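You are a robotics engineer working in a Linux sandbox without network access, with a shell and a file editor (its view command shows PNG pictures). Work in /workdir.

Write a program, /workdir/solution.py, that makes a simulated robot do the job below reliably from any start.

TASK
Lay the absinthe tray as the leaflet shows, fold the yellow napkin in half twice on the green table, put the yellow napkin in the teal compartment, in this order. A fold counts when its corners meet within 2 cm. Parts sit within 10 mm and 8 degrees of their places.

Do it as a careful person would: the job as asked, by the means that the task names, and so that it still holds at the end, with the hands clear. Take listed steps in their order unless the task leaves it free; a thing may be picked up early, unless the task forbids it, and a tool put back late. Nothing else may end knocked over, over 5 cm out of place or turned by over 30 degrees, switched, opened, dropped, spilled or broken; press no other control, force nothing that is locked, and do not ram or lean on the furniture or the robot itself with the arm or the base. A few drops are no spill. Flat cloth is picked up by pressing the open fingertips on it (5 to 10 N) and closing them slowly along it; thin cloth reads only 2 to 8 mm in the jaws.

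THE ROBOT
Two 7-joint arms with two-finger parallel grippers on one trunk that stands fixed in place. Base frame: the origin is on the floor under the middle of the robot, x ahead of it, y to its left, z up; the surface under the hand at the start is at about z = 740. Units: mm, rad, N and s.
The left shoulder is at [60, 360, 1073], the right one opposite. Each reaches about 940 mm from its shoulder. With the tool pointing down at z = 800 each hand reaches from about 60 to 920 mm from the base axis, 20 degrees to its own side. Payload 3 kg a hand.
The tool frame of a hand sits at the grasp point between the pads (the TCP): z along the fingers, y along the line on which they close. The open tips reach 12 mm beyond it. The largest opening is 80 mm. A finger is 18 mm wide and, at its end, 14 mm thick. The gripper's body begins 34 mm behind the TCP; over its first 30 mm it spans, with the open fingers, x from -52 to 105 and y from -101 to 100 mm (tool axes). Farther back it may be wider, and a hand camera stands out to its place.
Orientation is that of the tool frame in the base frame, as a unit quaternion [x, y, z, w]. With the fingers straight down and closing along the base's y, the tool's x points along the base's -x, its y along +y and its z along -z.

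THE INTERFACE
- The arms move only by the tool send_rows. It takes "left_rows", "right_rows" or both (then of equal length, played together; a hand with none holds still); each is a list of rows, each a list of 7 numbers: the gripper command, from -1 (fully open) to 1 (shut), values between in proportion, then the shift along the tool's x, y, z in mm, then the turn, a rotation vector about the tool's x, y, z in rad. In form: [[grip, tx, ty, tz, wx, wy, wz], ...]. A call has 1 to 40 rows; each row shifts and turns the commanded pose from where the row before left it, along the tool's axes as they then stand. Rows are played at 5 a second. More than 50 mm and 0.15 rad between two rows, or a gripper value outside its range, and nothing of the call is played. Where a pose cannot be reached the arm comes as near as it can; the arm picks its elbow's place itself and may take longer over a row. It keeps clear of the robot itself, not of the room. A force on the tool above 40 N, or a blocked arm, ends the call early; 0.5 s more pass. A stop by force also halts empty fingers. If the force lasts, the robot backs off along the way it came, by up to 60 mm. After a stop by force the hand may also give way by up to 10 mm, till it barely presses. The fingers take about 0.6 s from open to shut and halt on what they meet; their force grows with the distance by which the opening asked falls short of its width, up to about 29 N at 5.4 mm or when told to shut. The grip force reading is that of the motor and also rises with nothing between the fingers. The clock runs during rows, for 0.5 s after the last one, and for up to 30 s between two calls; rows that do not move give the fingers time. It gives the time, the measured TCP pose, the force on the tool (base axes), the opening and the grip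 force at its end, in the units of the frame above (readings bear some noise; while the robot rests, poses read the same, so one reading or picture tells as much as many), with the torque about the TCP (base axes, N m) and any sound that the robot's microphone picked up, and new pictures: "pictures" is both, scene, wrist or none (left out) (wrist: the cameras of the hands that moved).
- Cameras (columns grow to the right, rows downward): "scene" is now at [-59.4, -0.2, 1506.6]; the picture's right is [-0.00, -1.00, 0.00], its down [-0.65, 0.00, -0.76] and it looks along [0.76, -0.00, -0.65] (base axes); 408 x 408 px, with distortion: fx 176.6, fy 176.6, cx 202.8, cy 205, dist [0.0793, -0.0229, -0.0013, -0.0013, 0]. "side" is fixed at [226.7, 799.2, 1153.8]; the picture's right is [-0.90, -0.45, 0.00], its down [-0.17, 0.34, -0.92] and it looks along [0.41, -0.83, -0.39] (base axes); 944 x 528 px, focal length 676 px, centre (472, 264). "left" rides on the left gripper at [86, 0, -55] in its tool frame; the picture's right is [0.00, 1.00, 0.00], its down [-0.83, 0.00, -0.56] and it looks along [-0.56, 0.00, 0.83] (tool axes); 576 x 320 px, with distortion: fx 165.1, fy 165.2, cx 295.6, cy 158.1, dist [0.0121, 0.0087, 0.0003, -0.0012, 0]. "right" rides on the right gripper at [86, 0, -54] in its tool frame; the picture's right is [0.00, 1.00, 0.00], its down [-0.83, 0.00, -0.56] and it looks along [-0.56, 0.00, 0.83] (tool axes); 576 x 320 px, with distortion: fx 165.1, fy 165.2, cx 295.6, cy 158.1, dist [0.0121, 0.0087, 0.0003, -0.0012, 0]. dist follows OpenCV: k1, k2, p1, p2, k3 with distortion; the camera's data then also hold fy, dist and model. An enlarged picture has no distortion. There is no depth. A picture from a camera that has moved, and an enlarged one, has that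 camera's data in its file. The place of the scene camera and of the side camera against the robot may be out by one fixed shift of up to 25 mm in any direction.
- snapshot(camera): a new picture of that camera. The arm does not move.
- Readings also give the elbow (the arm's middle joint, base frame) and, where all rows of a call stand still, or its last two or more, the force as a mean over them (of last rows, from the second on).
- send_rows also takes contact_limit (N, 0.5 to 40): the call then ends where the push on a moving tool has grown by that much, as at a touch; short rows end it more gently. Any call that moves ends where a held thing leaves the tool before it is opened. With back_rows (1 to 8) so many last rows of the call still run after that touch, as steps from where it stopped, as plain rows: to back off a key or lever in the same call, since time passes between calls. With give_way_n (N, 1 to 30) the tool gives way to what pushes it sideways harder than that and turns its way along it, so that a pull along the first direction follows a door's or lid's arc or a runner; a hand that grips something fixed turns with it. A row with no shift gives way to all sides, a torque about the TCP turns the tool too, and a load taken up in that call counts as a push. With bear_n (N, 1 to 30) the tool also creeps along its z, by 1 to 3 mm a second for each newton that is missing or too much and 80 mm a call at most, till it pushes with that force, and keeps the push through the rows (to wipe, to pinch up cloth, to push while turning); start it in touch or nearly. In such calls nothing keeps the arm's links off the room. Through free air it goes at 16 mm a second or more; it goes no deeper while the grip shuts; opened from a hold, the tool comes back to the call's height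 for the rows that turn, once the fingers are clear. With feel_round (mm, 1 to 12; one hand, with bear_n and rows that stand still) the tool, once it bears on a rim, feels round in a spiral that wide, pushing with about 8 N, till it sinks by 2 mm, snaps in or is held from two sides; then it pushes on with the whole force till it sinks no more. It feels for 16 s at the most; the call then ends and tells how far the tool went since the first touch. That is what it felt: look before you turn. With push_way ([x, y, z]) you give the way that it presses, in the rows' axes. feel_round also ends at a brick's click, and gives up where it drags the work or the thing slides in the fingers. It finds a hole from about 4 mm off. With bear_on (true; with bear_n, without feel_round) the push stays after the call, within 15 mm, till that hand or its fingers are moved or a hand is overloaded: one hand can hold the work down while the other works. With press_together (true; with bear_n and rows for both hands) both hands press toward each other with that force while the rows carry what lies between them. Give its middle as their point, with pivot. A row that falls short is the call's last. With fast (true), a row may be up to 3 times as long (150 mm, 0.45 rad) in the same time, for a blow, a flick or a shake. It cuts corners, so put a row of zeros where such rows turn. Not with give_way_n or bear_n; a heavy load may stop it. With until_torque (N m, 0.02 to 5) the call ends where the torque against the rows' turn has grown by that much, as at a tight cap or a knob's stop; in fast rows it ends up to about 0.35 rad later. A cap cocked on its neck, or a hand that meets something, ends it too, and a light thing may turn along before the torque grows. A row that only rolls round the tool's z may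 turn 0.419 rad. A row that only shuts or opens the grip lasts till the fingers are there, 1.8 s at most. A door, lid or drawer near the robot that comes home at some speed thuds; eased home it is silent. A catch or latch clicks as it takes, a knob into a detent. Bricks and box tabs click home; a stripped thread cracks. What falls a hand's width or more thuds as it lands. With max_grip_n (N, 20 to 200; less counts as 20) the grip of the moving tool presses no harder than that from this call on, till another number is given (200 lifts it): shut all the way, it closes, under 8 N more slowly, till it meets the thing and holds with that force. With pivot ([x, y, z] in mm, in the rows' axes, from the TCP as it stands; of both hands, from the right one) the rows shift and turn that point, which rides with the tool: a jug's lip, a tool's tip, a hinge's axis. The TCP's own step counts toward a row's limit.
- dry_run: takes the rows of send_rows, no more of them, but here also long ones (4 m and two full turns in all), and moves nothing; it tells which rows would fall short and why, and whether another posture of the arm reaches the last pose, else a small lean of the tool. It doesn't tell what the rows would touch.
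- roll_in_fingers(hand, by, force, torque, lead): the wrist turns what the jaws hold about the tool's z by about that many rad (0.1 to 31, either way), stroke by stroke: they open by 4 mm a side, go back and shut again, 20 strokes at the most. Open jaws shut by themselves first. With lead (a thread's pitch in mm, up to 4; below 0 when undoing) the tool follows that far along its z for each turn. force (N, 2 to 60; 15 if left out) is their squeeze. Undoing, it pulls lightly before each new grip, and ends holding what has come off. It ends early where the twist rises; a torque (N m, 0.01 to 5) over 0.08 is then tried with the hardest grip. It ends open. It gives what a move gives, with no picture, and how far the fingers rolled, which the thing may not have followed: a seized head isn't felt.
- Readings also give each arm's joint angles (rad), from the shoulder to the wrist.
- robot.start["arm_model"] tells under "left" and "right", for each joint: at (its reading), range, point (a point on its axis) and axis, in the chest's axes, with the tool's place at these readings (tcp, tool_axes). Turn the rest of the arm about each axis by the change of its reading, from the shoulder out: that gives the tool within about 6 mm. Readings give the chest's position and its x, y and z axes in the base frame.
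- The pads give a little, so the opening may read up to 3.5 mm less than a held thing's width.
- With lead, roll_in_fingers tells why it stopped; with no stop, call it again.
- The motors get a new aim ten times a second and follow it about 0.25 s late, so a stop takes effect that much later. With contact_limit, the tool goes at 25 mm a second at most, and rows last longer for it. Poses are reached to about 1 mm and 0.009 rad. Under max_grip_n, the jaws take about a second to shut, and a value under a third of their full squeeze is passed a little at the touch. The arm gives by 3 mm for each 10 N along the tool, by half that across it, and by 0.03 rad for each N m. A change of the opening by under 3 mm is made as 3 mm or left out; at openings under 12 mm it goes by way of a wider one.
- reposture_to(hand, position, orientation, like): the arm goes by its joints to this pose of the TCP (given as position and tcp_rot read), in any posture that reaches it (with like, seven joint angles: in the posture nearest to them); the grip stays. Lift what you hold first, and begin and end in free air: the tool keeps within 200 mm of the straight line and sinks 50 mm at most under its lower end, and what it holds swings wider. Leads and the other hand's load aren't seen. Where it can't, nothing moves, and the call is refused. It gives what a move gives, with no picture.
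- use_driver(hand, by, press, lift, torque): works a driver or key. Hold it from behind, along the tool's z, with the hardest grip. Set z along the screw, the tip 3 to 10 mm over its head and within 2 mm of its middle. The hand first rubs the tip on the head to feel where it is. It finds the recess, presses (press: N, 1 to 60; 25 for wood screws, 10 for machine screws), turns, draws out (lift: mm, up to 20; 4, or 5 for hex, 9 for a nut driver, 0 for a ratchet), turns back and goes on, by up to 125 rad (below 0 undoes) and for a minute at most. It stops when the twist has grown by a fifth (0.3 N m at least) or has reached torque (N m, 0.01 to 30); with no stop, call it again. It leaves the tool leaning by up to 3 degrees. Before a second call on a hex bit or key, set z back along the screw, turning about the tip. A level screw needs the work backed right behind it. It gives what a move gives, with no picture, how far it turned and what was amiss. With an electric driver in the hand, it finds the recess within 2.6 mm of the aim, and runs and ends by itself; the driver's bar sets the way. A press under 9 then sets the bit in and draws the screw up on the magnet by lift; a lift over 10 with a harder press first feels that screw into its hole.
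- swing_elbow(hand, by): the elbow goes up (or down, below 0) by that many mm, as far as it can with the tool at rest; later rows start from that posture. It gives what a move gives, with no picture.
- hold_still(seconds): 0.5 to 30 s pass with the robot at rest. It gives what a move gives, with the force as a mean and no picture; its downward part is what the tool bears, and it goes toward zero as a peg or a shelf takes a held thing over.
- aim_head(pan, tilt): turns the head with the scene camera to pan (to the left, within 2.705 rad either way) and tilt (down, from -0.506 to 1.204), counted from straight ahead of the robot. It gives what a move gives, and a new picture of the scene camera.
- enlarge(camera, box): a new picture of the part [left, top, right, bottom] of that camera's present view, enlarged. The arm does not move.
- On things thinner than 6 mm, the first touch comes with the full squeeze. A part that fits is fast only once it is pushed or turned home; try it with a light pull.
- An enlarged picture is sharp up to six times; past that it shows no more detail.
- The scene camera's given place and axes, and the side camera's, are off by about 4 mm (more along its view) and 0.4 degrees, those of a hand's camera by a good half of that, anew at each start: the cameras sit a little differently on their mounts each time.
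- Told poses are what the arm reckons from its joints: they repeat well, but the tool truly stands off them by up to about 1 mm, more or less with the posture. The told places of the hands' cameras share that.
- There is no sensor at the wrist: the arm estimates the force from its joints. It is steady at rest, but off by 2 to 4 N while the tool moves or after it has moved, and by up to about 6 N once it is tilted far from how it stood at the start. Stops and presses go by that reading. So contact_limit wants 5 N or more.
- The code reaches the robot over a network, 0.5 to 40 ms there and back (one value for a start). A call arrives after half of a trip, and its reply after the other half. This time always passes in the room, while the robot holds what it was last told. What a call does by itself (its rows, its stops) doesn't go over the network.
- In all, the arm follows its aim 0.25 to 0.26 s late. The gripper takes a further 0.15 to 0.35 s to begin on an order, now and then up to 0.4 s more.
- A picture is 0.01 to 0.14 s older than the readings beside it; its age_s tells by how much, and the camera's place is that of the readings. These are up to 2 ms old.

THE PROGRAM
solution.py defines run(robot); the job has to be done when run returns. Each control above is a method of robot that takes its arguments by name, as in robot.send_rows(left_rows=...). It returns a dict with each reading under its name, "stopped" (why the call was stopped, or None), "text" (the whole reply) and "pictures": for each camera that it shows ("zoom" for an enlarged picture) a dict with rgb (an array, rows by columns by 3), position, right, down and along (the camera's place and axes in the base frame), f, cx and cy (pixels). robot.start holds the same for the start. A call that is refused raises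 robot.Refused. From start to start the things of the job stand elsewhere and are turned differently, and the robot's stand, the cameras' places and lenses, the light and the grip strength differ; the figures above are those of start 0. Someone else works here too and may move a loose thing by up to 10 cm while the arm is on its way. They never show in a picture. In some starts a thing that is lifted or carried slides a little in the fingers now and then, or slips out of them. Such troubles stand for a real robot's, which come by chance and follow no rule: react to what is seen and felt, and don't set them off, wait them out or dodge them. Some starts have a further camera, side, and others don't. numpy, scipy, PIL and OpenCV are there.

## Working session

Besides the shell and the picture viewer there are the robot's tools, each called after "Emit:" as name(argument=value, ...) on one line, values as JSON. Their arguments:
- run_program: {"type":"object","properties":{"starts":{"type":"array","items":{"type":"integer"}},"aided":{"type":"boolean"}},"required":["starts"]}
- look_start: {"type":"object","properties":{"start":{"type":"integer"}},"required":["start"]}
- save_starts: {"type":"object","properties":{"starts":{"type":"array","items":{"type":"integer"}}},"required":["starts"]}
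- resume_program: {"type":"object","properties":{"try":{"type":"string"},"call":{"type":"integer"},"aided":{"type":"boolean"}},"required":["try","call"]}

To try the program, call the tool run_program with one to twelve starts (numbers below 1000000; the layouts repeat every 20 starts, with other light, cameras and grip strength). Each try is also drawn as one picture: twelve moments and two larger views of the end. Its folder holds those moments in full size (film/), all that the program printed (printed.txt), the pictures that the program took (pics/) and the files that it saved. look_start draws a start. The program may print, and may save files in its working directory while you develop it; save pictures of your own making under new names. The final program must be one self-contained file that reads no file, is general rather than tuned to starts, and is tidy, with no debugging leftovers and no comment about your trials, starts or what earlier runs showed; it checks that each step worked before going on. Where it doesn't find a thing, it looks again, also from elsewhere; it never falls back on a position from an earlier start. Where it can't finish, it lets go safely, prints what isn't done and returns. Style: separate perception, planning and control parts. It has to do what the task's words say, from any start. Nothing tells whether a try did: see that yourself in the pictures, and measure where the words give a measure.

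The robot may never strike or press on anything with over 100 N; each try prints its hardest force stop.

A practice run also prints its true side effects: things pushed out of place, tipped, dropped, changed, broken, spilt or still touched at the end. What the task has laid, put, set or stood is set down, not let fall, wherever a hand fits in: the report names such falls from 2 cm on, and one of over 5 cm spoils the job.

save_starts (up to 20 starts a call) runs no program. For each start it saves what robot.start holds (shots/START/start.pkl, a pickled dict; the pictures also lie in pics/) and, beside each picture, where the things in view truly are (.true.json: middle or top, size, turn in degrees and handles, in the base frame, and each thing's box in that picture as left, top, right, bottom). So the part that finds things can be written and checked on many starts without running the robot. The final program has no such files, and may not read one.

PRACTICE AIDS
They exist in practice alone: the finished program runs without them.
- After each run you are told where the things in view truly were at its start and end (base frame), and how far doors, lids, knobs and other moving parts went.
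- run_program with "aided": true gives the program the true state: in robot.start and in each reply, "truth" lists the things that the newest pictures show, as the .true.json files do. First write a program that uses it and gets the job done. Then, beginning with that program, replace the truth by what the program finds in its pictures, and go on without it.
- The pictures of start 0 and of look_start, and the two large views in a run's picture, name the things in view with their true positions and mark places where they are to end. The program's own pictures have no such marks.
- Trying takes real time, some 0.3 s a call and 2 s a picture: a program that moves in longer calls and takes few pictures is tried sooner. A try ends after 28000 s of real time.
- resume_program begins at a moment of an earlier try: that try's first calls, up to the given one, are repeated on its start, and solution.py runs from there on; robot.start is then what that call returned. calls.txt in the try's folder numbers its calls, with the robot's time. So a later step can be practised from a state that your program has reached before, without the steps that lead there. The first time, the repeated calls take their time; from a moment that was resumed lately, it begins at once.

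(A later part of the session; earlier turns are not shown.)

```bash
cd /workdir; ls; ls dev; cat dev/lib.py
```

```text
dev
pics
runs
shots
solution.py
start0
e1.py
e10.py
e11.py
e12.py
e13.py
e14.py
e15.py
e16.py
e17.py
e18.py
e19.py
e2.py
e20.py
e21.py
e22.py
e23.py
e24.py
e25.py
e3.py
e4.py
e5.py
e6.py
e7.py
e8.py
e9.py
lib.py
logs.py
mont.py
off.py
run.sh
import numpy as np, pickle, math, time
from scipy.spatial.transform import Rotation as Rot
def unit(v):
    v=np.asarray(v,float); return v/np.linalg.norm(v)
def Rz(a): return Rot.from_rotvec([0,0,a]).as_matrix()
DOWN=np.diag([-1.,1,-1])
def tool(yaw=0,pitch=0,roll=0):
    """yaw about base z; pitch>0 swings the fingers away from the camera side (forward at yaw 0); roll about tool x"""
    return Rz(yaw)@DOWN@Rot.from_rotvec([0,-pitch,0]).as_matrix()@Rot.from_rotvec([roll,0,0]).as_matrix()
def grip_for(w): return float(np.clip(1-w/40,-1,1))
class Dev:
    def __init__(s,robot):
        s.r=robot; s.last=robot.start; s.truth={}; s.pics=dict(robot.start.get('pictures') or {}); s.note(robot.start)
        if 'left_position' not in robot.start: s.note(robot.hold_still(seconds=0.5))
        s.g={h:(grip_for(s.last[h+'_opening']) if s.last[h+'_finger_force']<5 else 1) for h in('left','right')}
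        s.n=0
    def note(s,r):
        if 'left_position' in r: s.last=r
        for t in r.get('truth') or []: s.truth[t['name']]=t
        return r
    def T(s,k):
        return [t for n,t in s.truth.items() if n.endswith(k)][0]
    def pose(s,h):
        return np.array(s.last[h+'_position']),Rot.from_quat(s.last[h+'_tcp_rot']).as_matrix()
    def rows(s,p,R,path,g,step=45,turn=0.14,n=None):
        out=[]
        for q,Q in path:
            Q=R if Q is None else Q
            q=np.asarray(q,float)
            w=Rot.from_matrix(R.T@Q).as_rotvec()
            k=n or max(1,math.ceil(np.linalg.norm(q-p)/step),math.ceil(np.linalg.norm(w)/turn))
            d=(q-p)/k; S=Rot.from_rotvec(w/k).as_matrix()
            for i in range(k):
                out.append([g,*map(float,R.T@d),*map(float,w/k)]); R=R@S
            p=q
        return out
    def send(s,rows,quiet=False,**kw):
        n=max(len(v) for v in rows.values())
        for h in rows:
            rows[h]=rows[h]+[[rows[h][-1][0],0,0,0,0,0,0]]*(n-len(rows[h])); s.g[h]=rows[h][-1][0]
        goal={}
        for h,v in rows.items():
            p,R=s.pose(h)
            for w in v: p=p+R@w[1:4]; R=R@Rot.from_rotvec(w[4:]).as_matrix()
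            goal[h]=p
        for i in range(0,n,40):
            r=s.note(s.r.send_rows(**{h+'_rows':v[i:i+40] for h,v in rows.items()},**kw))
            if r['stopped']:
                if not quiet: print('STOP',r['stopped'][:90])
                break
        if not kw and not quiet and not r['stopped']:
            for h in goal:
                if np.linalg.norm(goal[h]-s.pose(h)[0])>4: print('SHORT',h,np.round(goal[h]-s.pose(h)[0]),[t for t in r['text'].split('\n') if 'short' in t or 'row' in t])
        return r
    def go(s,h,p,R=None,step=45,turn=0.14,**kw):
        return s.path(h,[(p,R)],step,turn,**kw)
    def path(s,h,path,step=45,turn=0.14,**kw):
        return s.send({h:s.rows(*s.pose(h),path,s.g[h],step,turn)},**kw)
    def grip(s,h,w,n=1,**kw):
        g0=s.g[h]; g1=grip_for(w)
        return s.send({h:[[float(g),0,0,0,0,0,0] for g in np.linspace(g0,g1,n+1)[1:]]},**kw)
    def state(s,h,tag=''):
        r=s.last; print(tag,h,r[h+'_position'],'F',r[h+'_contact_force'],'open',r[h+'_opening'],'gf',r[h+'_finger_force'])
    def zoom(s,cam,P,size,pic=None):
        """enlarged picture round the point P, size mm high"""
        if cam not in s.pics: s.pics[cam]=s.note(s.r.snapshot(camera=cam))['pictures'][cam]
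        if cam in('left','right'):
            p,R=s.pose(cam); c=s.mount(cam); pos=p+R@c[0]; ax=R@c[1]; pic=s.pics[cam]
        else:
            pic=pic or s.pics[cam]; pos=pic['position']; ax=np.array([pic['right'],pic['down'],pic['along']]).T
        q=ax.T@(np.asarray(P)-pos); H,W=pic['rgb'].shape[:2]
        u,v=pic['cx']+pic['f']*q[0]/q[2],pic['cy']+pic['f']*q[1]/q[2]
        hh=min(H/2,max(size/2*pic['f']/q[2],H/12)); hw=hh*W/H
        u=np.clip(u,hw,W-hw); v=np.clip(v,hh,H-hh)
        r=s.note(s.r.enlarge(camera=cam,box=[float(u-hw),float(v-hh),float(u+hw),float(v+hh)]))
        return r['pictures']['zoom']
    def mount(s,h):
        return np.array([86,0,-55.]),np.array([[0,1,0],[-.827,0,-.562],[-.562,0,.827]]).T
    def aim(s,h,cam_pos,target,yaw=0,**kw):
        """put the hand camera at cam_pos looking at target"""
        a=unit(np.asarray(target,float)-cam_pos); right=Rz(yaw)@[0,1,0]; right=unit(right-a*(a@right)); down=np.cross(a,right)
        R=np.array([right,down,a]).T@s.mount(h)[1].T
        R=Rot.from_matrix(R).as_matrix()
        return s.go(h,np.asarray(cam_pos)-R@s.mount(h)[0],R,**kw)
    def both(s,paths,step=45,turn=0.14,**kw):
        """paths: hand -> list of (p,R), equal length, kept in step"""
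        cur={h:s.pose(h) for h in paths}; rows={h:[] for h in paths}
        for i in range(len(next(iter(paths.values())))):
            n=max(len(s.rows(*cur[h],[paths[h][i]],s.g[h],step,turn)) for h in paths)
            for h in paths:
                rows[h]+=s.rows(*cur[h],[paths[h][i]],s.g[h],n=n)
                cur[h]=(np.asarray(paths[h][i][0],float),cur[h][1] if paths[h][i][1] is None else paths[h][i][1])
        return s.send(rows,**kw)
    def grips(s,hs,w,n=1,**kw):
        return s.send({h:[[float(g),0,0,0,0,0,0] for g in np.linspace(s.g[h],grip_for(w),n+1)[1:]] for h in hs},**kw)
    def still(s,hs,n,**kw):
        return s.send({h:[[s.g[h],0,0,0,0,0,0]]*n for h in hs},**kw)
    def nap(s,tag=''):
        t=s.T('napkin'); print(tag,'own',t['own_corners'],'open',t.get('lies_open'),'top',t.get('top_z')); return np.array(t['own_corners'])
up=np.array([0,0,1.])
def variant(tag):
    import os
    for i in range(99):
        try:
            os.mkdir('/tmp/var_%s_%d'%(tag,i)); return i
        except FileExistsError: pass
def clear_carafe(d,to=(800,560)):
    c=np.array(d.T('carafe')['centre']); c[2]=832; h='left'
    d.g[h]=grip_for(60); d.path(h,[(c+up*150-[60,0,0],tool()),(c+up*50,None),(c,None)])
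    d.grip(h,0); d.state(h,'carafe'); q=np.array([*to,832.])
    d.path(h,[(c+up*160,None),(q+up*160,None),(q+up*20,None)]); d.go(h,q,step=5); d.grip(h,60); d.path(h,[(q+up*150,None),([600,300,1000],None)])
def pinch(d,spec,F=7,anchored=True,speed=4):
    """spec: hand -> (centre, R, w, inward unit)"""
    H=tuple(spec)
    for h in H: d.g[h]=grip_for(spec[h][2])
    d.both({h:[(s[0]+up*70,s[1]),(s[0]+up*16,s[1])] for h,s in spec.items()})
    d.still(H,6,bear_n=F)
    rows={}
    n=int(max(s[2] for s in spec.values())/speed)
    for h,(c,R,w,inw) in spec.items():
        sh=R.T@inw*(w/2/n if anchored else 0)
        rows[h]=[[float(g),*map(float,sh),0,0,0] for g in np.linspace(d.g[h],1,n+1)[1:]]+[[1,0,0,0,0,0,0]]*2
    close_on(d,H,n*speed,F,speed)
def fold1(d,lay=-1,w=60,b=20,F=7):
    H=('left','right')
    NL,NR,FR,FL=C=np.array(d.T('napkin')['own_corners']); M=C.mean(0)
    ex=unit((FL-NL)+(FR-NR)); ey=np.cross(up,ex); yaw=math.atan2(ex[1],ex[0])
    spec={'left':((NL+FL)/2-ey*b,tool(yaw-math.pi/2),w,ex),'right':((NR+FR)/2+ey*b,tool(yaw+math.pi/2),w,ex)}
    d.both({h:[(s[0]+up*200,s[1])] for h,s in spec.items()})
    pinch(d,spec,F,anchored=False)
    P={h:d.pose(h)[0] for h in H}
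    top=147
    d.both({h:[(P[h]+up*top-ex*lay*80,None),(P[h]+up*(top-50)-ex*lay*10,None),(P[h]+up*6+ex*lay*110,None)] for h in H},step=15)
    d.grips(H,30,2)
    d.both({h:[(P[h]+up*60+ex*lay*110,None),(P[h]+up*250+ey*(150 if h=='left' else -150),tool(0))] for h in H},step=40)
    return ex,ey
def spread(C):
    return round(max(np.linalg.norm(a-b) for a in C for b in C),1)
import cv2
def yellow(pic):
    a=cv2.GaussianBlur(pic['rgb'],(0,0),1).astype('f4'); r,g,b=a[...,0],a[...,1],a[...,2]
    return ((r>g*1.05)&(g>b*1.7)&(g>r*0.55)&(r>40)).astype('u1')
def backp(pic,uv,z):
    uv=np.asarray(uv,float); x=(uv[...,0]+.5-pic['cx'])/pic['f']; y=(uv[...,1]+.5-pic['cy'])/pic['f']
    v=x[...,None]*np.array(pic['right'])+y[...,None]*np.array(pic['down'])+np.array(pic['along'])
    return np.array(pic['position'])+v*((z-pic['position'][2])/v[...,2])[...,None]
def outline(pic,z=742):
    cs,_=cv2.findContours(yellow(pic),cv2.RETR_EXTERNAL,cv2.CHAIN_APPROX_NONE)
    return backp(pic,max(cs,key=cv2.contourArea)[:,0],z)
def V(a): return np.array([math.cos(a),math.sin(a),0])
def pair_move(d,H,frames,**kw):
    """frames: list of (centre, turn from the present), both hands ride as one body"""
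    P={h:d.pose(h) for h in H}; c0=sum(P[h][0] for h in H)/len(H)
    return d.both({h:[(np.asarray(c)+Rz(a)@(P[h][0]-c0),Rz(a)@P[h][1]) for c,a in frames] for h in H},**kw)
def fold1r(d,S,th,w=60,b=20,F=7,hang=172,drag=40,slant=0,delta=0,away=False):
    """lay the strip with its middle at S, crease toward the robot, turned by th"""
    H=('left','right')
    NL,NR,FR,FL=C=np.array(d.T('napkin')['own_corners']); M=C.mean(0)
    ex=unit((FL-NL)+(FR-NR)); ey=np.cross(up,ex); yaw=math.atan2(ex[1],ex[0])
    spec={'left':((NL+FL)/2-ey*b+ex*delta,tool(yaw-math.pi/2),w,ex),'right':((NR+FR)/2+ey*b+ex*delta,tool(yaw+math.pi/2),w,ex)}
    d.both({h:[(s[0]+up*200,s[1])] for h,s in spec.items()})
    pinch(d,spec,F,anchored=False)
    c=sum(d.pose(h)[0] for h in H)/2; l=V(th) if away else -V(th); a=th-yaw
    E=np.array([*S[:2],c[2]])+l*55
    A=E-l*(140+drag)
    c=c+ex*slant
    pair_move(d,H,[(c+up*140,0),(c+up*hang,0)],step=15,quiet=True)
    pair_move(d,H,[((c+A)/2+up*hang,a/2),(A+up*hang,a)],step=20,turn=0.08)
    d.still(H,3)
    pair_move(d,H,[(A+up*140,0),(E-l*120+up*97,0),(E+up*6,0)],step=15)
    d.grips(H,30,2)
    pair_move(d,H,[(E+up*60,0),(E+up*200,0)],step=40)
def close_on(d,H,w,F,speed=4):
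    n=int(w/speed)
    for k in range(3):
        r=d.send({h:[[float(g),0,0,0,0,0,0] for g in np.linspace(grip_for(d.last[h+'_opening']),1,n+1)[1:]] for h in H},bear_n=F,quiet=True)
        if not r['stopped']: break
        n=2
    for h in H: d.g[h]=1
    d.still(H,3)
def rel(C,o,a,b): return [(int(round((q-o)@a)),int(round((q-o)@b))) for q in C]
def corners(d):
    d.zoom('scene',[620,0,740],450); return np.array(d.T('napkin')['own_corners'])
def fold2(d,near=22,far=18,F=14,w=60,po=15,pc=10,lay=1,look=False,hang=147,speed=4,wc=None):
    H=('left','right')
    C=corners(d); NL,NR,FR,FL=C
    c=unit(NL+FL-NR-FR); c[2]=0; l=np.cross(up,c); M=C.mean(0); M[2]=741   # l: open edge -> crease
    ho,hc=('right','left') if l[1]>0 else ('left','right')
    yo=math.atan2(l[1],l[0]); yc=math.atan2(-l[1],-l[0])
    d.g[ho]=grip_for(w); d.g[hc]=grip_for(wc or w)
    d.go(ho,M+up*130+l*30,tool(yo))
    O=outline(d.zoom(ho,M+l*70,260))-M; s=O[abs(O@c)<35]@l
    a,b=np.median(s[s<70]),np.median(s[s>70]); print('f1',rel(C,M,c,l),'edges %.0f %.0f'%(a,b))
    Ro=tool(yo,math.radians(po)); Rc=tool(yc,math.radians(pc))
    co=M+l*(a+near); cc=M+l*(b-far)
    d.both({ho:[(co+up*80-l*30,Ro),(co+up*60,Ro)],hc:[(cc+up*150+l*100,Rc),(cc+up*60,Rc)]})
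    d.both({ho:[(co+up*18,Ro)],hc:[(cc+up*18,Rc)]},step=25)
    d.still(H,6,bear_n=F); d.zoom(ho,co,70); d.zoom(hc,cc,70)
    close_on(d,H,w,F,speed)
    d.zoom(ho,co,70); d.zoom(hc,cc,70)
    print('shut',d.last[ho+'_opening'],d.last[hc+'_opening'],[rel([p],q,c,l)[0] for p,q in zip(corners(d),C)])
    m=sum(d.pose(h)[0] for h in H)/2; u=-c*lay
    pair_move(d,H,[(m+up*25-u*10,0)],step=12,quiet=True)
    pair_move(d,H,[(m+up*hang-u*80,0)],step=15); o=d.last[ho+'_opening'],d.last[hc+'_opening']
    if look:
        for h in(ho,hc): d.zoom(h,d.pose(h)[0]-up*60,200)
    pair_move(d,H,[(m+up*97-u*10,0),(m+up*8+u*110,0)],step=15)
    d.grips(H,30,2)
    pair_move(d,H,[(m+up*60+u*110,0)])
    d.both({'left':[([500,330,1000],tool(0))],'right':[([500,-330,1000],tool(0))]})
    d.zoom('scene',m+u*35-up*12,260); C=np.array(d.T('napkin')['own_corners']); print('up',o,'f2',rel(C,C.mean(0),c,l),'SPREAD',spread(C))
def grab2(d,near=14,far=28,F=12,w=60,po=15,pc=15,speed=4,wc=None,shift=0):
    H=('left','right')
    C=corners(d); NL,NR,FR,FL=C
    c=unit(NL+FL-NR-FR); c[2]=0; l=np.cross(up,c); M=C.mean(0); M[2]=741   # l: open edge -> crease
    l*=np.sign((np.array(d.T('napkin')['centre'])-M)@l)
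    ho,hc=('right','left') if l[1]>0 else ('left','right')
    yo=math.atan2(l[1],l[0]); yc=math.atan2(-l[1],-l[0])
    d.g[ho]=grip_for(w); d.g[hc]=grip_for(wc or w)
    d.go(ho,M+up*130+l*30,tool(yo))
    O=outline(d.zoom(ho,M+l*70,260))-M; s=O[abs(O@c)<35]@l
    a,b=np.median(s[s<70]),np.median(s[s>70])
    Ro=tool(yo,math.radians(po)); Rc=tool(yc,math.radians(pc))
    co=M+l*(a+near); cc=M+l*(b-far)+c*shift
    d.both({ho:[(co+up*80-l*30,Ro),(co+up*60,Ro)],hc:[(cc+up*150+l*100,Rc),(cc+up*60,Rc)]})
    d.both({ho:[(co+up*18,Ro)],hc:[(cc+up*18,Rc)]},step=25)
    d.still(H,6,bear_n=F); d.zoom(ho,co,70)
    close_on(d,H,w,F,speed); d.zoom(ho,co,70)
    print('edges %.0f %.0f'%(a,b),'shut',d.last[ho+'_opening'],d.last[hc+'_opening'],[rel([p],q,c,l)[0] for p,q in zip(corners(d),C)])
    return ho,hc,c,l
def report(d,tag,c,l,z=False):
    C=corners(d); m=C.mean(0)
    print(tag,' '.join(','.join('%.0f'%((q-m)@a) for a in ((c,l,up) if z else (c,l))) for q in C),'| S',spread(C))
def home(d): d.both({'left':[([500,330,1000],tool(0))],'right':[([500,-330,1000],tool(0))]})
def lay2(d,ho,hc,c,l,sgn=-1,a=110,b=110,taut=3,endz=8,verbose=True):
    H=('left','right'); m=sum(d.pose(h)[0] for h in H)/2; u=-c*sgn
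    pair_move(d,H,[(m+up*25,0)],step=12,quiet=True)
    pair_move(d,H,[(m+up*175-u*a/2,0),(m+up*175-u*a,0)],step=15)
    d.both({ho:[(d.pose(ho)[0]-l*taut,None)],hc:[(d.pose(hc)[0]+l*taut,None)]},step=2);d.still(H,3)
    if verbose: report(d,'taut %.1f %.1f'%(d.last[ho+'_opening'],d.last[hc+'_opening']),c,l,True)
    pair_move(d,H,[(m+up*145-u*a,0),(m+up*100+u*(b-115),0),(m+up*endz+u*b,0)],step=15,quiet=True)
    P={h:d.pose(h)[0] for h in H}
    d.grips(H,30,2)
    pair_move(d,H,[(m+up*60+u*b,0)],quiet=True)
    home(d); report(d,'free',c,l); d.zoom('scene',m+u*(b-75)-up*12,230)
    return P,u
def grab3(d,atO=5,atC=116,F=8,FC=None,w=60,wc=60,po=15,pc=15,speed=4,shift=5,oc=0,order=0):
    H=('left','right')
    C=corners(d); NL,NR,FR,FL=C
    c=unit(NL+FL-NR-FR); c[2]=0; l=np.cross(up,c); M=C.mean(0); M[2]=741
    l*=np.sign((np.array(d.T('napkin')['centre'])-M)@l)
    ho,hc=('right','left') if l[1]>0 else ('left','right')
    Ro=tool(math.atan2(l[1],l[0]),math.radians(po)); Rc=tool(math.atan2(-l[1],-l[0]),math.radians(pc))
    d.g[ho]=grip_for(w); d.g[hc]=grip_for(wc)
    co=M+l*atO+c*oc; cc=M+l*atC+c*(oc+shift)
    d.both({ho:[(co+up*150-l*100,Ro),(co+up*60,Ro)],hc:[(cc+up*150+l*100,Rc),(cc+up*60,Rc)]})
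    d.both({ho:[(co+up*18,Ro)],hc:[(cc+up*18,Rc)]},step=25)
    if order==0:
        d.still(H,6,bear_n=F); d.zoom(ho,co,70); d.zoom(hc,cc,70); close_on(d,H,w,F,speed)
    else:
        for h in((ho,hc) if order==1 else (hc,ho)):
            f=F if h==ho else (FC or F)
            d.still((h,),6,bear_n=f); d.zoom(h,co if h==ho else cc,70); close_on(d,(h,),w if h==ho else wc,f,speed)
    d.zoom(ho,co,70); d.zoom(hc,cc,70)
    print('shut',d.last[ho+'_opening'],d.last[hc+'_opening'],' '.join('%d,%d'%rel([p],q,c,l)[0] for p,q in zip(corners(d),C)))
    return ho,hc,c,l
def finish(d):
    d.both({'left':[([300,500,1100],tool(1.5))],'right':[([300,-500,1100],tool(-1.5))]},fast=True,step=120,turn=0.4); d.r.aim_head(pan=2.6,tilt=0)
import json
LOG=[]
def log(d,tag,c,l,**kw):
    C=corners(d); m=C.mean(0)
    LOG.append(dict(tag=tag,C=[[round(float((q-m)@a),1) for a in (c,l,up)] for q in C],S=spread(C),o=[d.last['left_opening'],d.last['right_opening']],**kw))
    json.dump(LOG,open('log.json','w'))
def nudge(d,D,n=1,rest=2,**kw):
    return d.send({h:[[d.g[h],*map(float,d.pose(h)[1].T@np.asarray(v)/n),0,0,0]]*n+[[d.g[h],0,0,0,0,0,0]]*rest for h,v in D.items()},quiet=True,**kw)
def press(d,F,zc):
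    z0={h:d.pose(h)[0][2] for h in F}; D={h:z0[h]-zc+0.8 for h in F}
    nudge(d,{h:-up*D[h] for h in F},2)
    ex={h:D[h]-(z0[h]-d.pose(h)[0][2]) for h in F}
    nudge(d,{h:-up*(F[h]/2-ex[h]) for h in F})
    return {h:(d.last[h+'_position'][2],d.last[h+'_contact_force'][2]) for h in F}
def shut(d,H,speed=4,to=0):
    n=int(max(40*(1-d.g[h]) for h in H)/speed)
    r=d.send({h:[[float(g),0,0,0,0,0,0] for g in np.linspace(d.g[h],1,n+1)[1:]]+[[1,0,0,0,0,0,0]]*3 for h in H})
    if r['stopped']: d.still(H,4)
def grab4(d,atO=0,atC=116,FO=6,FC=4,w=60,wc=60,po=15,pc=15,speed=4,shift=0,oc=0,order=0,pics=True):
    H=('left','right')
    C=corners(d); NL,NR,FR,FL=C
    c=unit(NL+FL-NR-FR); c[2]=0; l=np.cross(up,c); M=C.mean(0); M[2]=741
    l*=np.sign((np.array(d.T('napkin')['centre'])-M)@l)
    ho,hc=('right','left') if l[1]>0 else ('left','right')
    Ro=tool(math.atan2(l[1],l[0]),math.radians(po)); Rc=tool(math.atan2(-l[1],-l[0]),math.radians(pc))
    d.g[ho]=grip_for(w); d.g[hc]=grip_for(wc)
    co=M+l*atO+c*oc; cc=M+l*atC+c*(oc+shift)
    d.both({ho:[(co+up*150-l*100,Ro),(co+up*60,Ro)],hc:[(cc+up*150+l*100,Rc),(cc+up*60,Rc)]})
    d.both({ho:[(co+up*24,Ro)],hc:[(cc+up*24,Rc)]},step=25); nudge(d,{h:-up*5 for h in H})
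    P=press(d,{ho:FO,hc:FC},755.2)
    if pics: d.zoom(ho,co,70)
    if order==0: shut(d,H,speed)
    else:
        for h in((ho,hc) if order==1 else (hc,ho)): shut(d,(h,),speed)
    if pics: d.zoom(ho,co,70); d.zoom(hc,cc,70)
    LOG.append(dict(tag='shut',C=[rel([p],q,c,l)[0] for p,q in zip(corners(d),C)],S=0,o=[d.last[ho+'_opening'],d.last[hc+'_opening']],press=P))
    nudge(d,{ho:up*FO/2,hc:up*FC/2},rest=0)
    return ho,hc,c,l
def grab5(d,atO=-1,atC=116,FO=3.5,FC=2.5,w=60,wc=44,po=15,pc=15,speed=4,shift=0,oc=-2,rise=0,mode='ridge',pics=True):
    H=('left','right')
    C=corners(d); NL,NR,FR,FL=C
    c=unit(NL+FL-NR-FR); c[2]=0; l=np.cross(up,c); M=C.mean(0); M[2]=741
    l*=np.sign((np.array(d.T('napkin')['centre'])-M)@l)
    ho,hc=('right','left') if l[1]>0 else ('left','right')
    Ro=tool(math.atan2(l[1],l[0]),math.radians(po)); Rc=tool(math.atan2(-l[1],-l[0]),math.radians(pc))
    d.g[ho]=grip_for(w); d.g[hc]=grip_for(wc)
    co=M+l*atO+c*oc; cc=M+l*atC+c*(oc+shift); hi=0 if mode=='both' else 22
    d.both({ho:[(co+up*150-l*100,Ro),(co+up*60,Ro)],hc:[(cc+up*150+l*100,Rc),(cc+up*(60+hi),Rc)]})
    d.both({ho:[(co+up*24,Ro)],hc:[(cc+up*(24+hi),Rc)]},step=25); nudge(d,{h:-up*5 for h in H})
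    def look():
        if pics: d.zoom(ho,co,90); d.zoom(hc,cc,90)
    if mode=='both':
        P=press(d,{ho:FO,hc:FC},755.2); look(); shut(d,H,speed); nudge(d,{ho:up*FO/2,hc:up*FC/2},rest=0)
    else:
        P=press(d,{ho:FO},755.2); shut(d,(ho,),speed)
        nudge(d,{ho:up*(FO/2+rise)},3); nudge(d,{hc:-up*hi},2); look()
        P.update(press(d,{hc:FC},755.6)); shut(d,(hc,),speed); nudge(d,{hc:up*FC/2},rest=0)
    look()
    LOG.append(dict(tag='shut',C=[rel([p],q,c,l)[0] for p,q in zip(corners(d),C)],S=0,o=[d.last[ho+'_opening'],d.last[hc+'_opening']],press=P))
    z=d.pose(hc)[0][2]+max(rise,12); d.both({ho:[([*co[:2],z],Ro)],hc:[([*cc[:2],z],Rc)]},step=10,quiet=True)
    return ho,hc,c,l
def lay3(d,ho,hc,c,l,dirs=(1,),taut=3):
    H=('left','right'); m=sum(d.pose(h)[0] for h in H)/2; m[2]=755.5
    for k,s in enumerate(dirs):
        u=c*s; a,b=110,100
        pair_move(d,H,[(m+up*175-u*a/2,0),(m+up*175-u*a,0)],step=15)
        if k==0:
            d.both({ho:[(d.pose(ho)[0]-l*taut,None)],hc:[(d.pose(hc)[0]+l*taut,None)]},step=2);d.still(H,3); log(d,'hang',c,l)
        pair_move(d,H,[(m+up*150-u*a,0),(m+up*100+u*(b-125),0),(m+up*8+u*b,0)],step=15,quiet=True)
        log(d,'lay%+d'%s,c,l)
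    m=sum(d.pose(h)[0] for h in H)/2
    d.grips(H,30,2); pair_move(d,H,[(m+up*60,0)],quiet=True); home(d); log(d,'free',c,l); d.zoom('scene',m-c*75-up*12,230)
def lay4(d,ho,hc,c,l,a=110,b=100):
    H=('left','right'); m=sum(d.pose(h)[0] for h in H)/2; m[2]=755.5; u=c
    pair_move(d,H,[(m+up*175-u*a/2,0),(m+up*175-u*a,0)],step=15); d.still(H,2)
    g0=np.linalg.norm(d.pose(ho)[0]-d.pose(hc)[0])
    nudge(d,{ho:-l*12,hc:l*12},12,rest=0,contact_limit=5)
    d.still(H,3); f=[round(float(np.dot(d.last[h+'_contact_force'],l)),1) for h in(ho,hc)]
    log(d,'hang',c,l,P=(round(np.linalg.norm(d.pose(ho)[0]-d.pose(hc)[0])-g0,1),f))
    pair_move(d,H,[(m+up*160-u*a,0),(m+up*135+u*(65-a),0),(m+up*92+u*(b-85),0),(m+up*8+u*b,0)],step=15,quiet=True)
    log(d,'lay',c,l)
    m=sum(d.pose(h)[0] for h in H)/2
    d.grips(H,30,2); pair_move(d,H,[(m+up*60,0)],quiet=True); home(d); log(d,'free',c,l); d.zoom('scene',m-c*75-up*12,230)
def regrip(d,dist,w,F=3):
    h='right'; C=corners(d); t=C.mean(0); m=np.array(d.T('napkin')['centre']); g=m-t; g[2]=0; g=unit(g); R=tool(math.atan2(g[1],g[0]))
    d.g[h]=grip_for(w); k=t+g*205; k[2]=741
    d.go(h,k+up*130,R); O=outline(d.zoom(h,k-g*30,260),745); s=(O-t)@g; tip=O[s>s.max()-4].mean(0)
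    g=tip-t; g[2]=0; g=unit(g); R=tool(math.atan2(g[1],g[0])); p=tip-g*dist; p[2]=741
    d.path(h,[(p+up*60,R),(p+up*26,R)],step=25); nudge(d,{h:-up*5}); press(d,{h:F},754.5); d.zoom(h,p,110)
    shut(d,(h,)); d.zoom(h,p,110); nudge(d,{h:up*F/2},rest=0); return g,p
def air(d,g,p,drag=25,shift=0):
    h='right'; n=np.cross(up,g); z=p*[1,1,0]+up*756
    d.path(h,[(z+up*30,None),(z+up*130-g*60,None),(z+up*215-g*120,None)],step=15,quiet=True); d.still((h,),3); log(d,'hang2',g,n)
    d.zoom('scene',z+up*100-g*120,300) ; L=175; e=z-g*shift
    d.path(h,[(e+up*(L+10)-g*(L+drag),None),(e+up*(L-25)-g*(L-35),None),(e+up*95-g*95,None),(e+up*6,None)],step=15,quiet=True)
    d.grip(h,40,2); d.go(h,e+up*70); home(d); log(d,'air',g,n); d.zoom('scene',e-g*80-up*12,230)
def regrip2(d,dist,F=4,gap=10,turn=0,anchor=1):
    h='right'; C=corners(d); t=C.mean(0); m=np.array(d.T('napkin')['centre']); g=m-t; g[2]=0; g=unit(g); R=tool(math.atan2(g[1],g[0])+math.pi/2)
    w=dist+gap; d.g[h]=grip_for(w); k=t+g*205; k[2]=741
    d.go(h,k+up*150,R); O=outline(d.zoom(h,k-g*30,260),745); s=(O-t)@g; tip=O[s>s.max()-4].mean(0)
    g=tip-t; g[2]=0; g=unit(g); n=np.cross(up,g); g0=g
    if turn: g=Rz(math.pi/4)@g; tip=tip+np.cross(up,g)*turn
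    R=tool(math.atan2(g[1],g[0])+math.pi/2); p=tip+g*(gap-w/2); p[2]=741
    d.path(h,[(p+up*60,R),(p+up*26,R)],step=25); nudge(d,{h:-up*5}); P=press(d,{h:F},754); d.zoom(h,p,110)
    k=int(w/4); sh=R.T@(-g)*(w/2/k)*anchor
    r=d.send({h:[[float(x),*map(float,sh),0,0,0] for x in np.linspace(d.g[h],1,k+1)[1:]]+[[1,0,0,0,0,0,0]]*3},quiet=True)
    if r['stopped']: d.still((h,),4)
    d.zoom(h,p,110); nudge(d,{h:up*F/2},rest=0); LOG.append(dict(tag='re',P=(P[h],d.last['right_opening'],bool(r['stopped'])))); return g0,d.pose(h)[0]
def tray_frame(d):
    t=d.T('tray'); a=math.radians(t['yaw']); return np.array([*t['centre'][:2],740.]),V(a),V(a+math.pi/2)
def drag(d,g,via,L=120,lift=45):
    from scipy.interpolate import CubicSpline
    h='right'; p,R0=d.pose(h); z=754; o,ex,ey=tray_frame(d)
    P=np.array([p[:2]]+[v[:2] for v in via]); s=np.r_[0,np.cumsum(np.linalg.norm(np.diff(P,axis=0),axis=1))]
    Q=CubicSpline(s,P,bc_type='natural')(np.linspace(0,s[-1],int(s[-1]/12)))
    tail=p[:2]-g[:2]*L; a0=a=math.atan2(g[1],g[0]); path=[]
    for i,q in enumerate(Q[1:]):
        u=unit(q-tail); tail=q-u*L; a+=(math.atan2(u[1],u[0])-a+math.pi)%(2*math.pi)-math.pi
        r=np.r_[q,740]-o; out=max(abs(r@ex)-107,abs(r@ey)-172)
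        left=np.linalg.norm(q-Q[-1])
        zz=z+min(8+4*i,np.interp(out,[40,100],[lift,15]),np.interp(left,[0,70],[14,lift]))
        path.append((np.r_[q,zz],Rz(a-a0)@R0))
    n=len(path)//3
    for k,seg in enumerate([path[:n],path[n:2*n],path[2*n:]]):
        d.path(h,seg,step=30,quiet=True); log(d,'drag%d'%k,V(a),V(a+math.pi/2)); d.zoom('scene',d.pose(h)[0],330)
    e=d.pose(h)[0]; d.grip(h,40,2); d.go(h,e+up*70); home(d); log(d,'in',V(a),V(a+math.pi/2)); d.zoom('scene',o-ey*66,260)
def regrip3(d,dist,F=5,gap=10):
    h='right'; C=corners(d); t=C.mean(0); m=np.array(d.T('napkin')['centre']); g=t-m; g[2]=0; g=unit(g); R=tool(math.atan2(-g[1],-g[0])+math.pi/2)
    w=dist+gap; d.g[h]=grip_for(w); tip=t+g*((C-t)@g).max(); p=tip+g*(gap-w/2); p[2]=741
    d.path(h,[(p+up*100,R),(p+up*26,R)],step=25); nudge(d,{h:-up*5}); P=press(d,{h:F},753.5); d.zoom(h,p,90)
    k=int(w/4); sh=R.T@(-g)*(w/2/k)
    r=d.send({h:[[float(x),*map(float,sh),0,0,0] for x in np.linspace(d.g[h],1,k+1)[1:]]+[[1,0,0,0,0,0,0]]*3},quiet=True)
    if r['stopped']: d.still((h,),4)
    d.zoom(h,p,90); nudge(d,{h:up*F/2},rest=0); log(d,'clamp',g,np.cross(up,g),P=(P[h],d.last['right_opening'],bool(r['stopped']))); return g,d.pose(h)[0]
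```

```bash
cd /workdir; cat dev/e25.py; cat dev/run.sh; cat dev/logs.py; cat dev/mont.py; cat dev/off.py; ls runs | tail -30
```

```text
def run(robot):
    d=Dev(robot); d.zoom('scene',[650,-150,740],700); H=('left','right')
    v=variant('e25'); P=dict(rise=25,wc=46,FC=3,atC=128,atO=3,FO=7,oc=-1)
    front=d.T('table')['top'][0]-350
    fold1r(d,[front+165,0],math.radians(-45),away=True); home(d)
    log(d,'f1',V(math.pi/4),V(-math.pi/4),P=v)
    lay4(d,*grab5(d,pics=False,**P),a=115,b=95)
    o,ex,ey=tray_frame(d); cc=o-ey*66; u=V(math.radians(-135))
    via=[np.array([725,-60.]),np.array([700,-180.]),cc-u*60,cc+u*80]
    if v%3==0: drag(d,regrip(d,28,70)[0],via)
    elif v%3==1: drag(d,regrip2(d,45,5)[0],via)
    else:
        for k in range(2): air(d,*regrip3(d,[40,55][v//3]))
#!/bin/bash
cat /workdir/dev/lib.py "$@" > /workdir/solution.py
#!/usr/bin/env python3
import sys,glob,json
skip=sys.argv[2].split(',') if len(sys.argv)>2 else []
for f in sorted(glob.glob('/workdir/runs/%s*/log.json'%sys.argv[1])):
    L=json.load(open(f)); print(f.split('/')[-2],[e['P'] for e in L if 'P' in e])
    for e in L:
        if e['tag'] in skip or 'C' not in e: continue
        z=e['tag'].startswith('hang')
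        print('  %-7s'%e['tag'],' '.join('%d,%d'%(round(q[0]),round(q[1]))+(',%d'%q[2] if z else '') for q in e['C']),'S%d'%e['S'] if e['S'] else (e['o'],[v[1] for v in e.get('press',{}).values()]))
#!/usr/bin/env python3
"""mont.py runglob cols width names...  -> /tmp/m.png"""
import sys,glob,os
from PIL import Image,ImageDraw
run=sys.argv[1]; cols=int(sys.argv[2]); w=int(sys.argv[3])
out=os.environ.get('OUT','/tmp/m.png')
if os.path.exists(out): os.remove(out)
rows=[]
for d in sorted(sum([glob.glob(f'/workdir/runs/{r}*') for r in run.split(',')],[])):
    fs=[]
    for n in sys.argv[4:] or ['*_zoom']:
        fs+=sorted(glob.glob(f'{d}/pics/{n}*.png')) or sorted(glob.glob(f'{d}/{n}*.png')) or sorted(glob.glob(f'{d}/{n}*.jpg'))
    sl=os.environ.get('SL')
    if sl: fs=[fs[int(i)] for i in sl.split(',') if -len(fs)<=int(i)<len(fs)]
    if os.environ.get('PACK') and rows: fs=rows.pop()+fs
    rows+=[fs[i:i+cols] for i in range(0,len(fs),cols)]
h=int(w*float(os.environ.get('ASP',0.56)))
W=Image.new('RGB',(w*cols,h*len(rows)))
for y,r in enumerate(rows):
    for x,f in enumerate(r):
        i=Image.open(f).convert('RGB'); k=min(w/i.width,h/i.height); i=i.resize((int(i.width*k),int(i.height*k)),Image.LANCZOS)
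        ImageDraw.Draw(i).text((3,3),f.split('runs/')[1].split('/')[0][4:]+' '+os.path.basename(f)[:-4],fill=(255,255,255))
        W.paste(i,(x*w,y*h))
W.save(out); print(W.size)
import numpy as np, json, cv2, glob
def load(f):
    f=sorted(glob.glob(f if f.startswith('/') else '/workdir/runs/'+f))[-1]
    d=json.load(open(f[:-4]+'.json')); d={k:(np.array(v) if isinstance(v,list) else v) for k,v in d.items()}
    d['rgb']=cv2.imread(f)[:,:,::-1].copy(); return d
def proj(c,P):
    q=(np.asarray(P,float)-c['position'])@np.array([c['right'],c['down'],c['along']]).T
    x,y=q[...,0]/q[...,2],q[...,1]/q[...,2]
    if 'dist' in c:
        k1,k2,p1,p2,k3=c['dist']; r=x*x+y*y; s=1+k1*r+k2*r*r
        x,y=x*s+2*p1*x*y+p2*(r+2*x*x),y*s+p1*(r+2*y*y)+2*p2*x*y
    return np.stack([c['cx']+c['f']*x,c['cy']+c.get('fy',c['f'])*y],-1)
def plane(c,o,ex,ey,w,h,res,grid=10):
    u,v=np.meshgrid((np.arange(int(w/res))+.5)*res-w/2,(np.arange(int(h/res))+.5)*res-h/2)
    P=np.asarray(o,float)+u[...,None]*np.asarray(ex,float)+v[...,None]*np.asarray(ey,float)
    m=(proj(c,P)-.5).astype('f4'); im=cv2.remap(c['rgb'],m[...,0],m[...,1],cv2.INTER_CUBIC)
    if grid:
        ov=im.copy()
        for a in np.arange(-(w//2//grid)*grid,w/2,grid):
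            x=int((a+w/2)/res); cv2.line(ov,(x,0),(x,im.shape[0]),(0,255,255) if a else (255,0,0),1); cv2.putText(im,str(int(a)),(x+1,10),0,.35,(255,255,0))
        for a in np.arange(-(h//2//grid)*grid,h/2,grid):
            y=int((a+h/2)/res); cv2.line(ov,(0,y),(im.shape[1],y),(0,255,255) if a else (255,0,0),1); cv2.putText(im,str(int(a)),(0,y-1),0,.35,(255,255,0))
        im=cv2.addWeighted(im,.75,ov,.25,0)
    return im
def save(im,f='/tmp/m.png'): cv2.imwrite(f,im[:,:,::-1])
def stack(ims,ax=1):
    n=max(i.shape[1-ax] for i in ims)
    return np.concatenate([np.pad(i,((0,n-i.shape[0]),(0,0),(0,0)) if ax==1 else ((0,0),(0,n-i.shape[1]),(0,0))) for i in ims],ax)
030_start119
030_start139
030_start159
030_start179
030_start19
030_start199
030_start219
030_start239
030_start39
030_start59
030_start79
030_start99
031_start119
031_start139
031_start159
031_start179
031_start19
031_start199
031_start219
031_start239
031_start39
031_start59
031_start79
031_start99
032_start104
032_start24
032_start4
032_start44
032_start64
032_start84
```

```bash
cd /workdir; dev/logs.py 032; python3 dev/mont.py 032 7 260; ASP=1 python3 dev/mont.py 032 8 230; ls runs/032_start4/pics | head -50
```

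```text
032_start104 [0, [8.1, [-0.0, -2.4]]]
  f1      154,-7 -148,3 -152,6 146,-2 S306
  shut    -28,-14 29,-3 30,-5 -29,-13 ([3.3, 2.2], [6.6, 4.5])
  hang    8,1,-1 -11,0,2 -5,2,0 8,-3,-1 S19
  lay     8,2 -6,-5 -4,-1 2,5 S16
  free    9,2 -6,-6 -4,-2 2,6 S17
  drag0   -6,3 2,6 3,-6 2,-3 S13
  drag1   -4,6 6,4 -1,-8 -1,-3 S13
  drag2   0,6 6,6 -4,-8 -2,-4 S17
  in      0,6 6,6 -4,-8 -1,-5 S17
032_start24 [5, [8.9, [1.6, -2.8]], [[754.6, 5.0], 3.1, False], [[755.5, 4.5], 2.0, False]]
  f1      154,-6 -149,2 -154,4 148,0 S307
  shut    -30,-15 28,-5 32,-9 -31,-13 ([3.9, 2.7], [6.6, 2.7])
  hang    6,-7,0 -7,4,1 -4,6,0 6,-3,0 S17
  lay     10,-9 -5,-1 -3,4 -2,6 S19
  free    10,-9 -5,-1 -4,4 -1,6 S19
  clamp   16,-11 -5,0 -6,6 -5,5 S27
  hang2   39,-32,-107 -42,17,107 -43,24,108 47,-8,-107 S237
  air     64,-6 -71,-12 -66,0 73,19 S146
  clamp   30,59 -16,-68 -26,-51 13,61 S135
  hang2   -3,117,-72 24,-35,-58 -13,-97,-6 -8,16,136 S232
  air     5,122 43,-43 -2,-74 -45,-6 S197
032_start4 [3, [7.4, [1.3, -2.4]]]
  f1      153,-8 -149,2 -152,5 148,0 S305
  shut    -29,-16 29,-6 30,-8 -33,-16 ([3.4, 2.5], [7.2, 4.0])
  hang    5,-6,0 -9,2,1 -2,7,0 6,-3,0 S16
  lay     9,-8 -5,1 -2,3 -2,5 S17
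  free    10,-9 -6,1 -2,3 -2,5 S18
  drag0   -18,-2 6,7 8,-2 4,-3 S26
  drag1   -18,13 14,0 8,-9 -4,-3 S34
  drag2   -12,29 18,-19 2,-12 -7,2 S56
  in      -14,29 17,-18 3,-12 -7,2 S56
032_start44 [1, [9.1, [1.1, -2.3]], [[755.1, 5.2], 6.4, False]]
  f1      154,-7 -148,1 -152,6 146,1 S305
  shut    -27,-15 26,0 28,-3 -29,-16 ([4.3, 1.7], [9.6, 2.3])
  hang    10,-13,0 -10,4,3 -12,12,-2 12,-3,-1 S34
  lay     17,-10 -18,-3 -18,10 20,3 S40
  free    18,-9 -18,-3 -20,9 20,4 S41
  drag0   -23,5 13,-15 20,-8 -11,18 S44
  drag1   -24,24 5,-24 15,-21 4,21 S60
  drag2   -16,34 -5,-21 6,-26 15,13 S63
  in      -13,34 -8,-20 4,-27 17,13 S63
032_start64 [4, [5.4, [0.8, -0.0]], [[754.9, 2.7], 4.9, False]]
  f1      154,-7 -149,2 -153,5 147,0 S307
  shut    -30,-14 28,-6 31,-9 -31,-14 ([3.4, 2.7], [6.9, 1.6])
  hang    6,-5,0 -6,6,0 -5,4,0 5,-5,0 S16
  lay     6,-4 -6,0 -4,2 4,2 S12
  free    5,-4 -5,0 -4,0 4,3 S11
  drag0   -7,2 3,-4 2,-2 2,4 S12
  drag1   -8,8 3,-7 4,-4 1,3 S18
  drag2   -7,19 1,-10 5,-11 0,2 S32
  in      -5,19 0,-9 4,-12 1,2 S31
032_start84 [2, [7.5, [-0.3, -3.2]], [[755.2, 4.7], 2.7, False], [[754.6, 4.8], 0.0, False]]
  f1      153,-5 -150,0 -153,2 149,3 S306
  shut    -28,-13 31,-5 31,-8 -31,-13 ([4.0, 2.9], [8.3, 5.3])
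  hang    9,-8,0 -11,4,2 -6,7,-1 8,-3,0 S22
  lay     5,-9 -6,1 -5,2 5,5 S15
  free    6,-8 -7,1 -4,2 5,5 S15
  clamp   17,-10 -13,5 -13,4 9,1 S34
  hang2   61,-29,-108 -60,19,109 -60,19,108 58,-8,-108 S253
  air     -27,-42 27,30 23,30 -23,-18 S90
  clamp   7,-48 -25,35 20,38 -1,-25 S89
  hang2   -6,-47,-5 10,33,4 9,39,6 -13,-24,-5 S88
  air     -8,-48 12,34 10,38 -14,-25 S88
(1820, 2900)
(1840, 4140)
000_left.json
000_left.png
000_right.json
000_right.png
000_scene.json
000_scene.png
000_side.json
000_side.png
001_zoom.json
001_zoom.png
019_zoom.json
019_zoom.png
020_zoom.json
020_zoom.png
037_zoom.json
037_zoom.png
044_zoom.json
044_zoom.png
047_zoom.json
047_zoom.png
052_zoom.json
052_zoom.png
053_zoom.json
053_zoom.png
054_zoom.json
054_zoom.png
056_zoom.json
056_zoom.png
062_zoom.json
062_zoom.png
066_zoom.json
066_zoom.png
070_zoom.json
070_zoom.png
071_zoom.json
071_zoom.png
073_zoom.json
073_zoom.png
074_zoom.json
074_zoom.png
077_zoom.json
077_zoom.png
078_zoom.json
078_zoom.png
083_zoom.json
083_zoom.png
084_zoom.json
084_zoom.png
```

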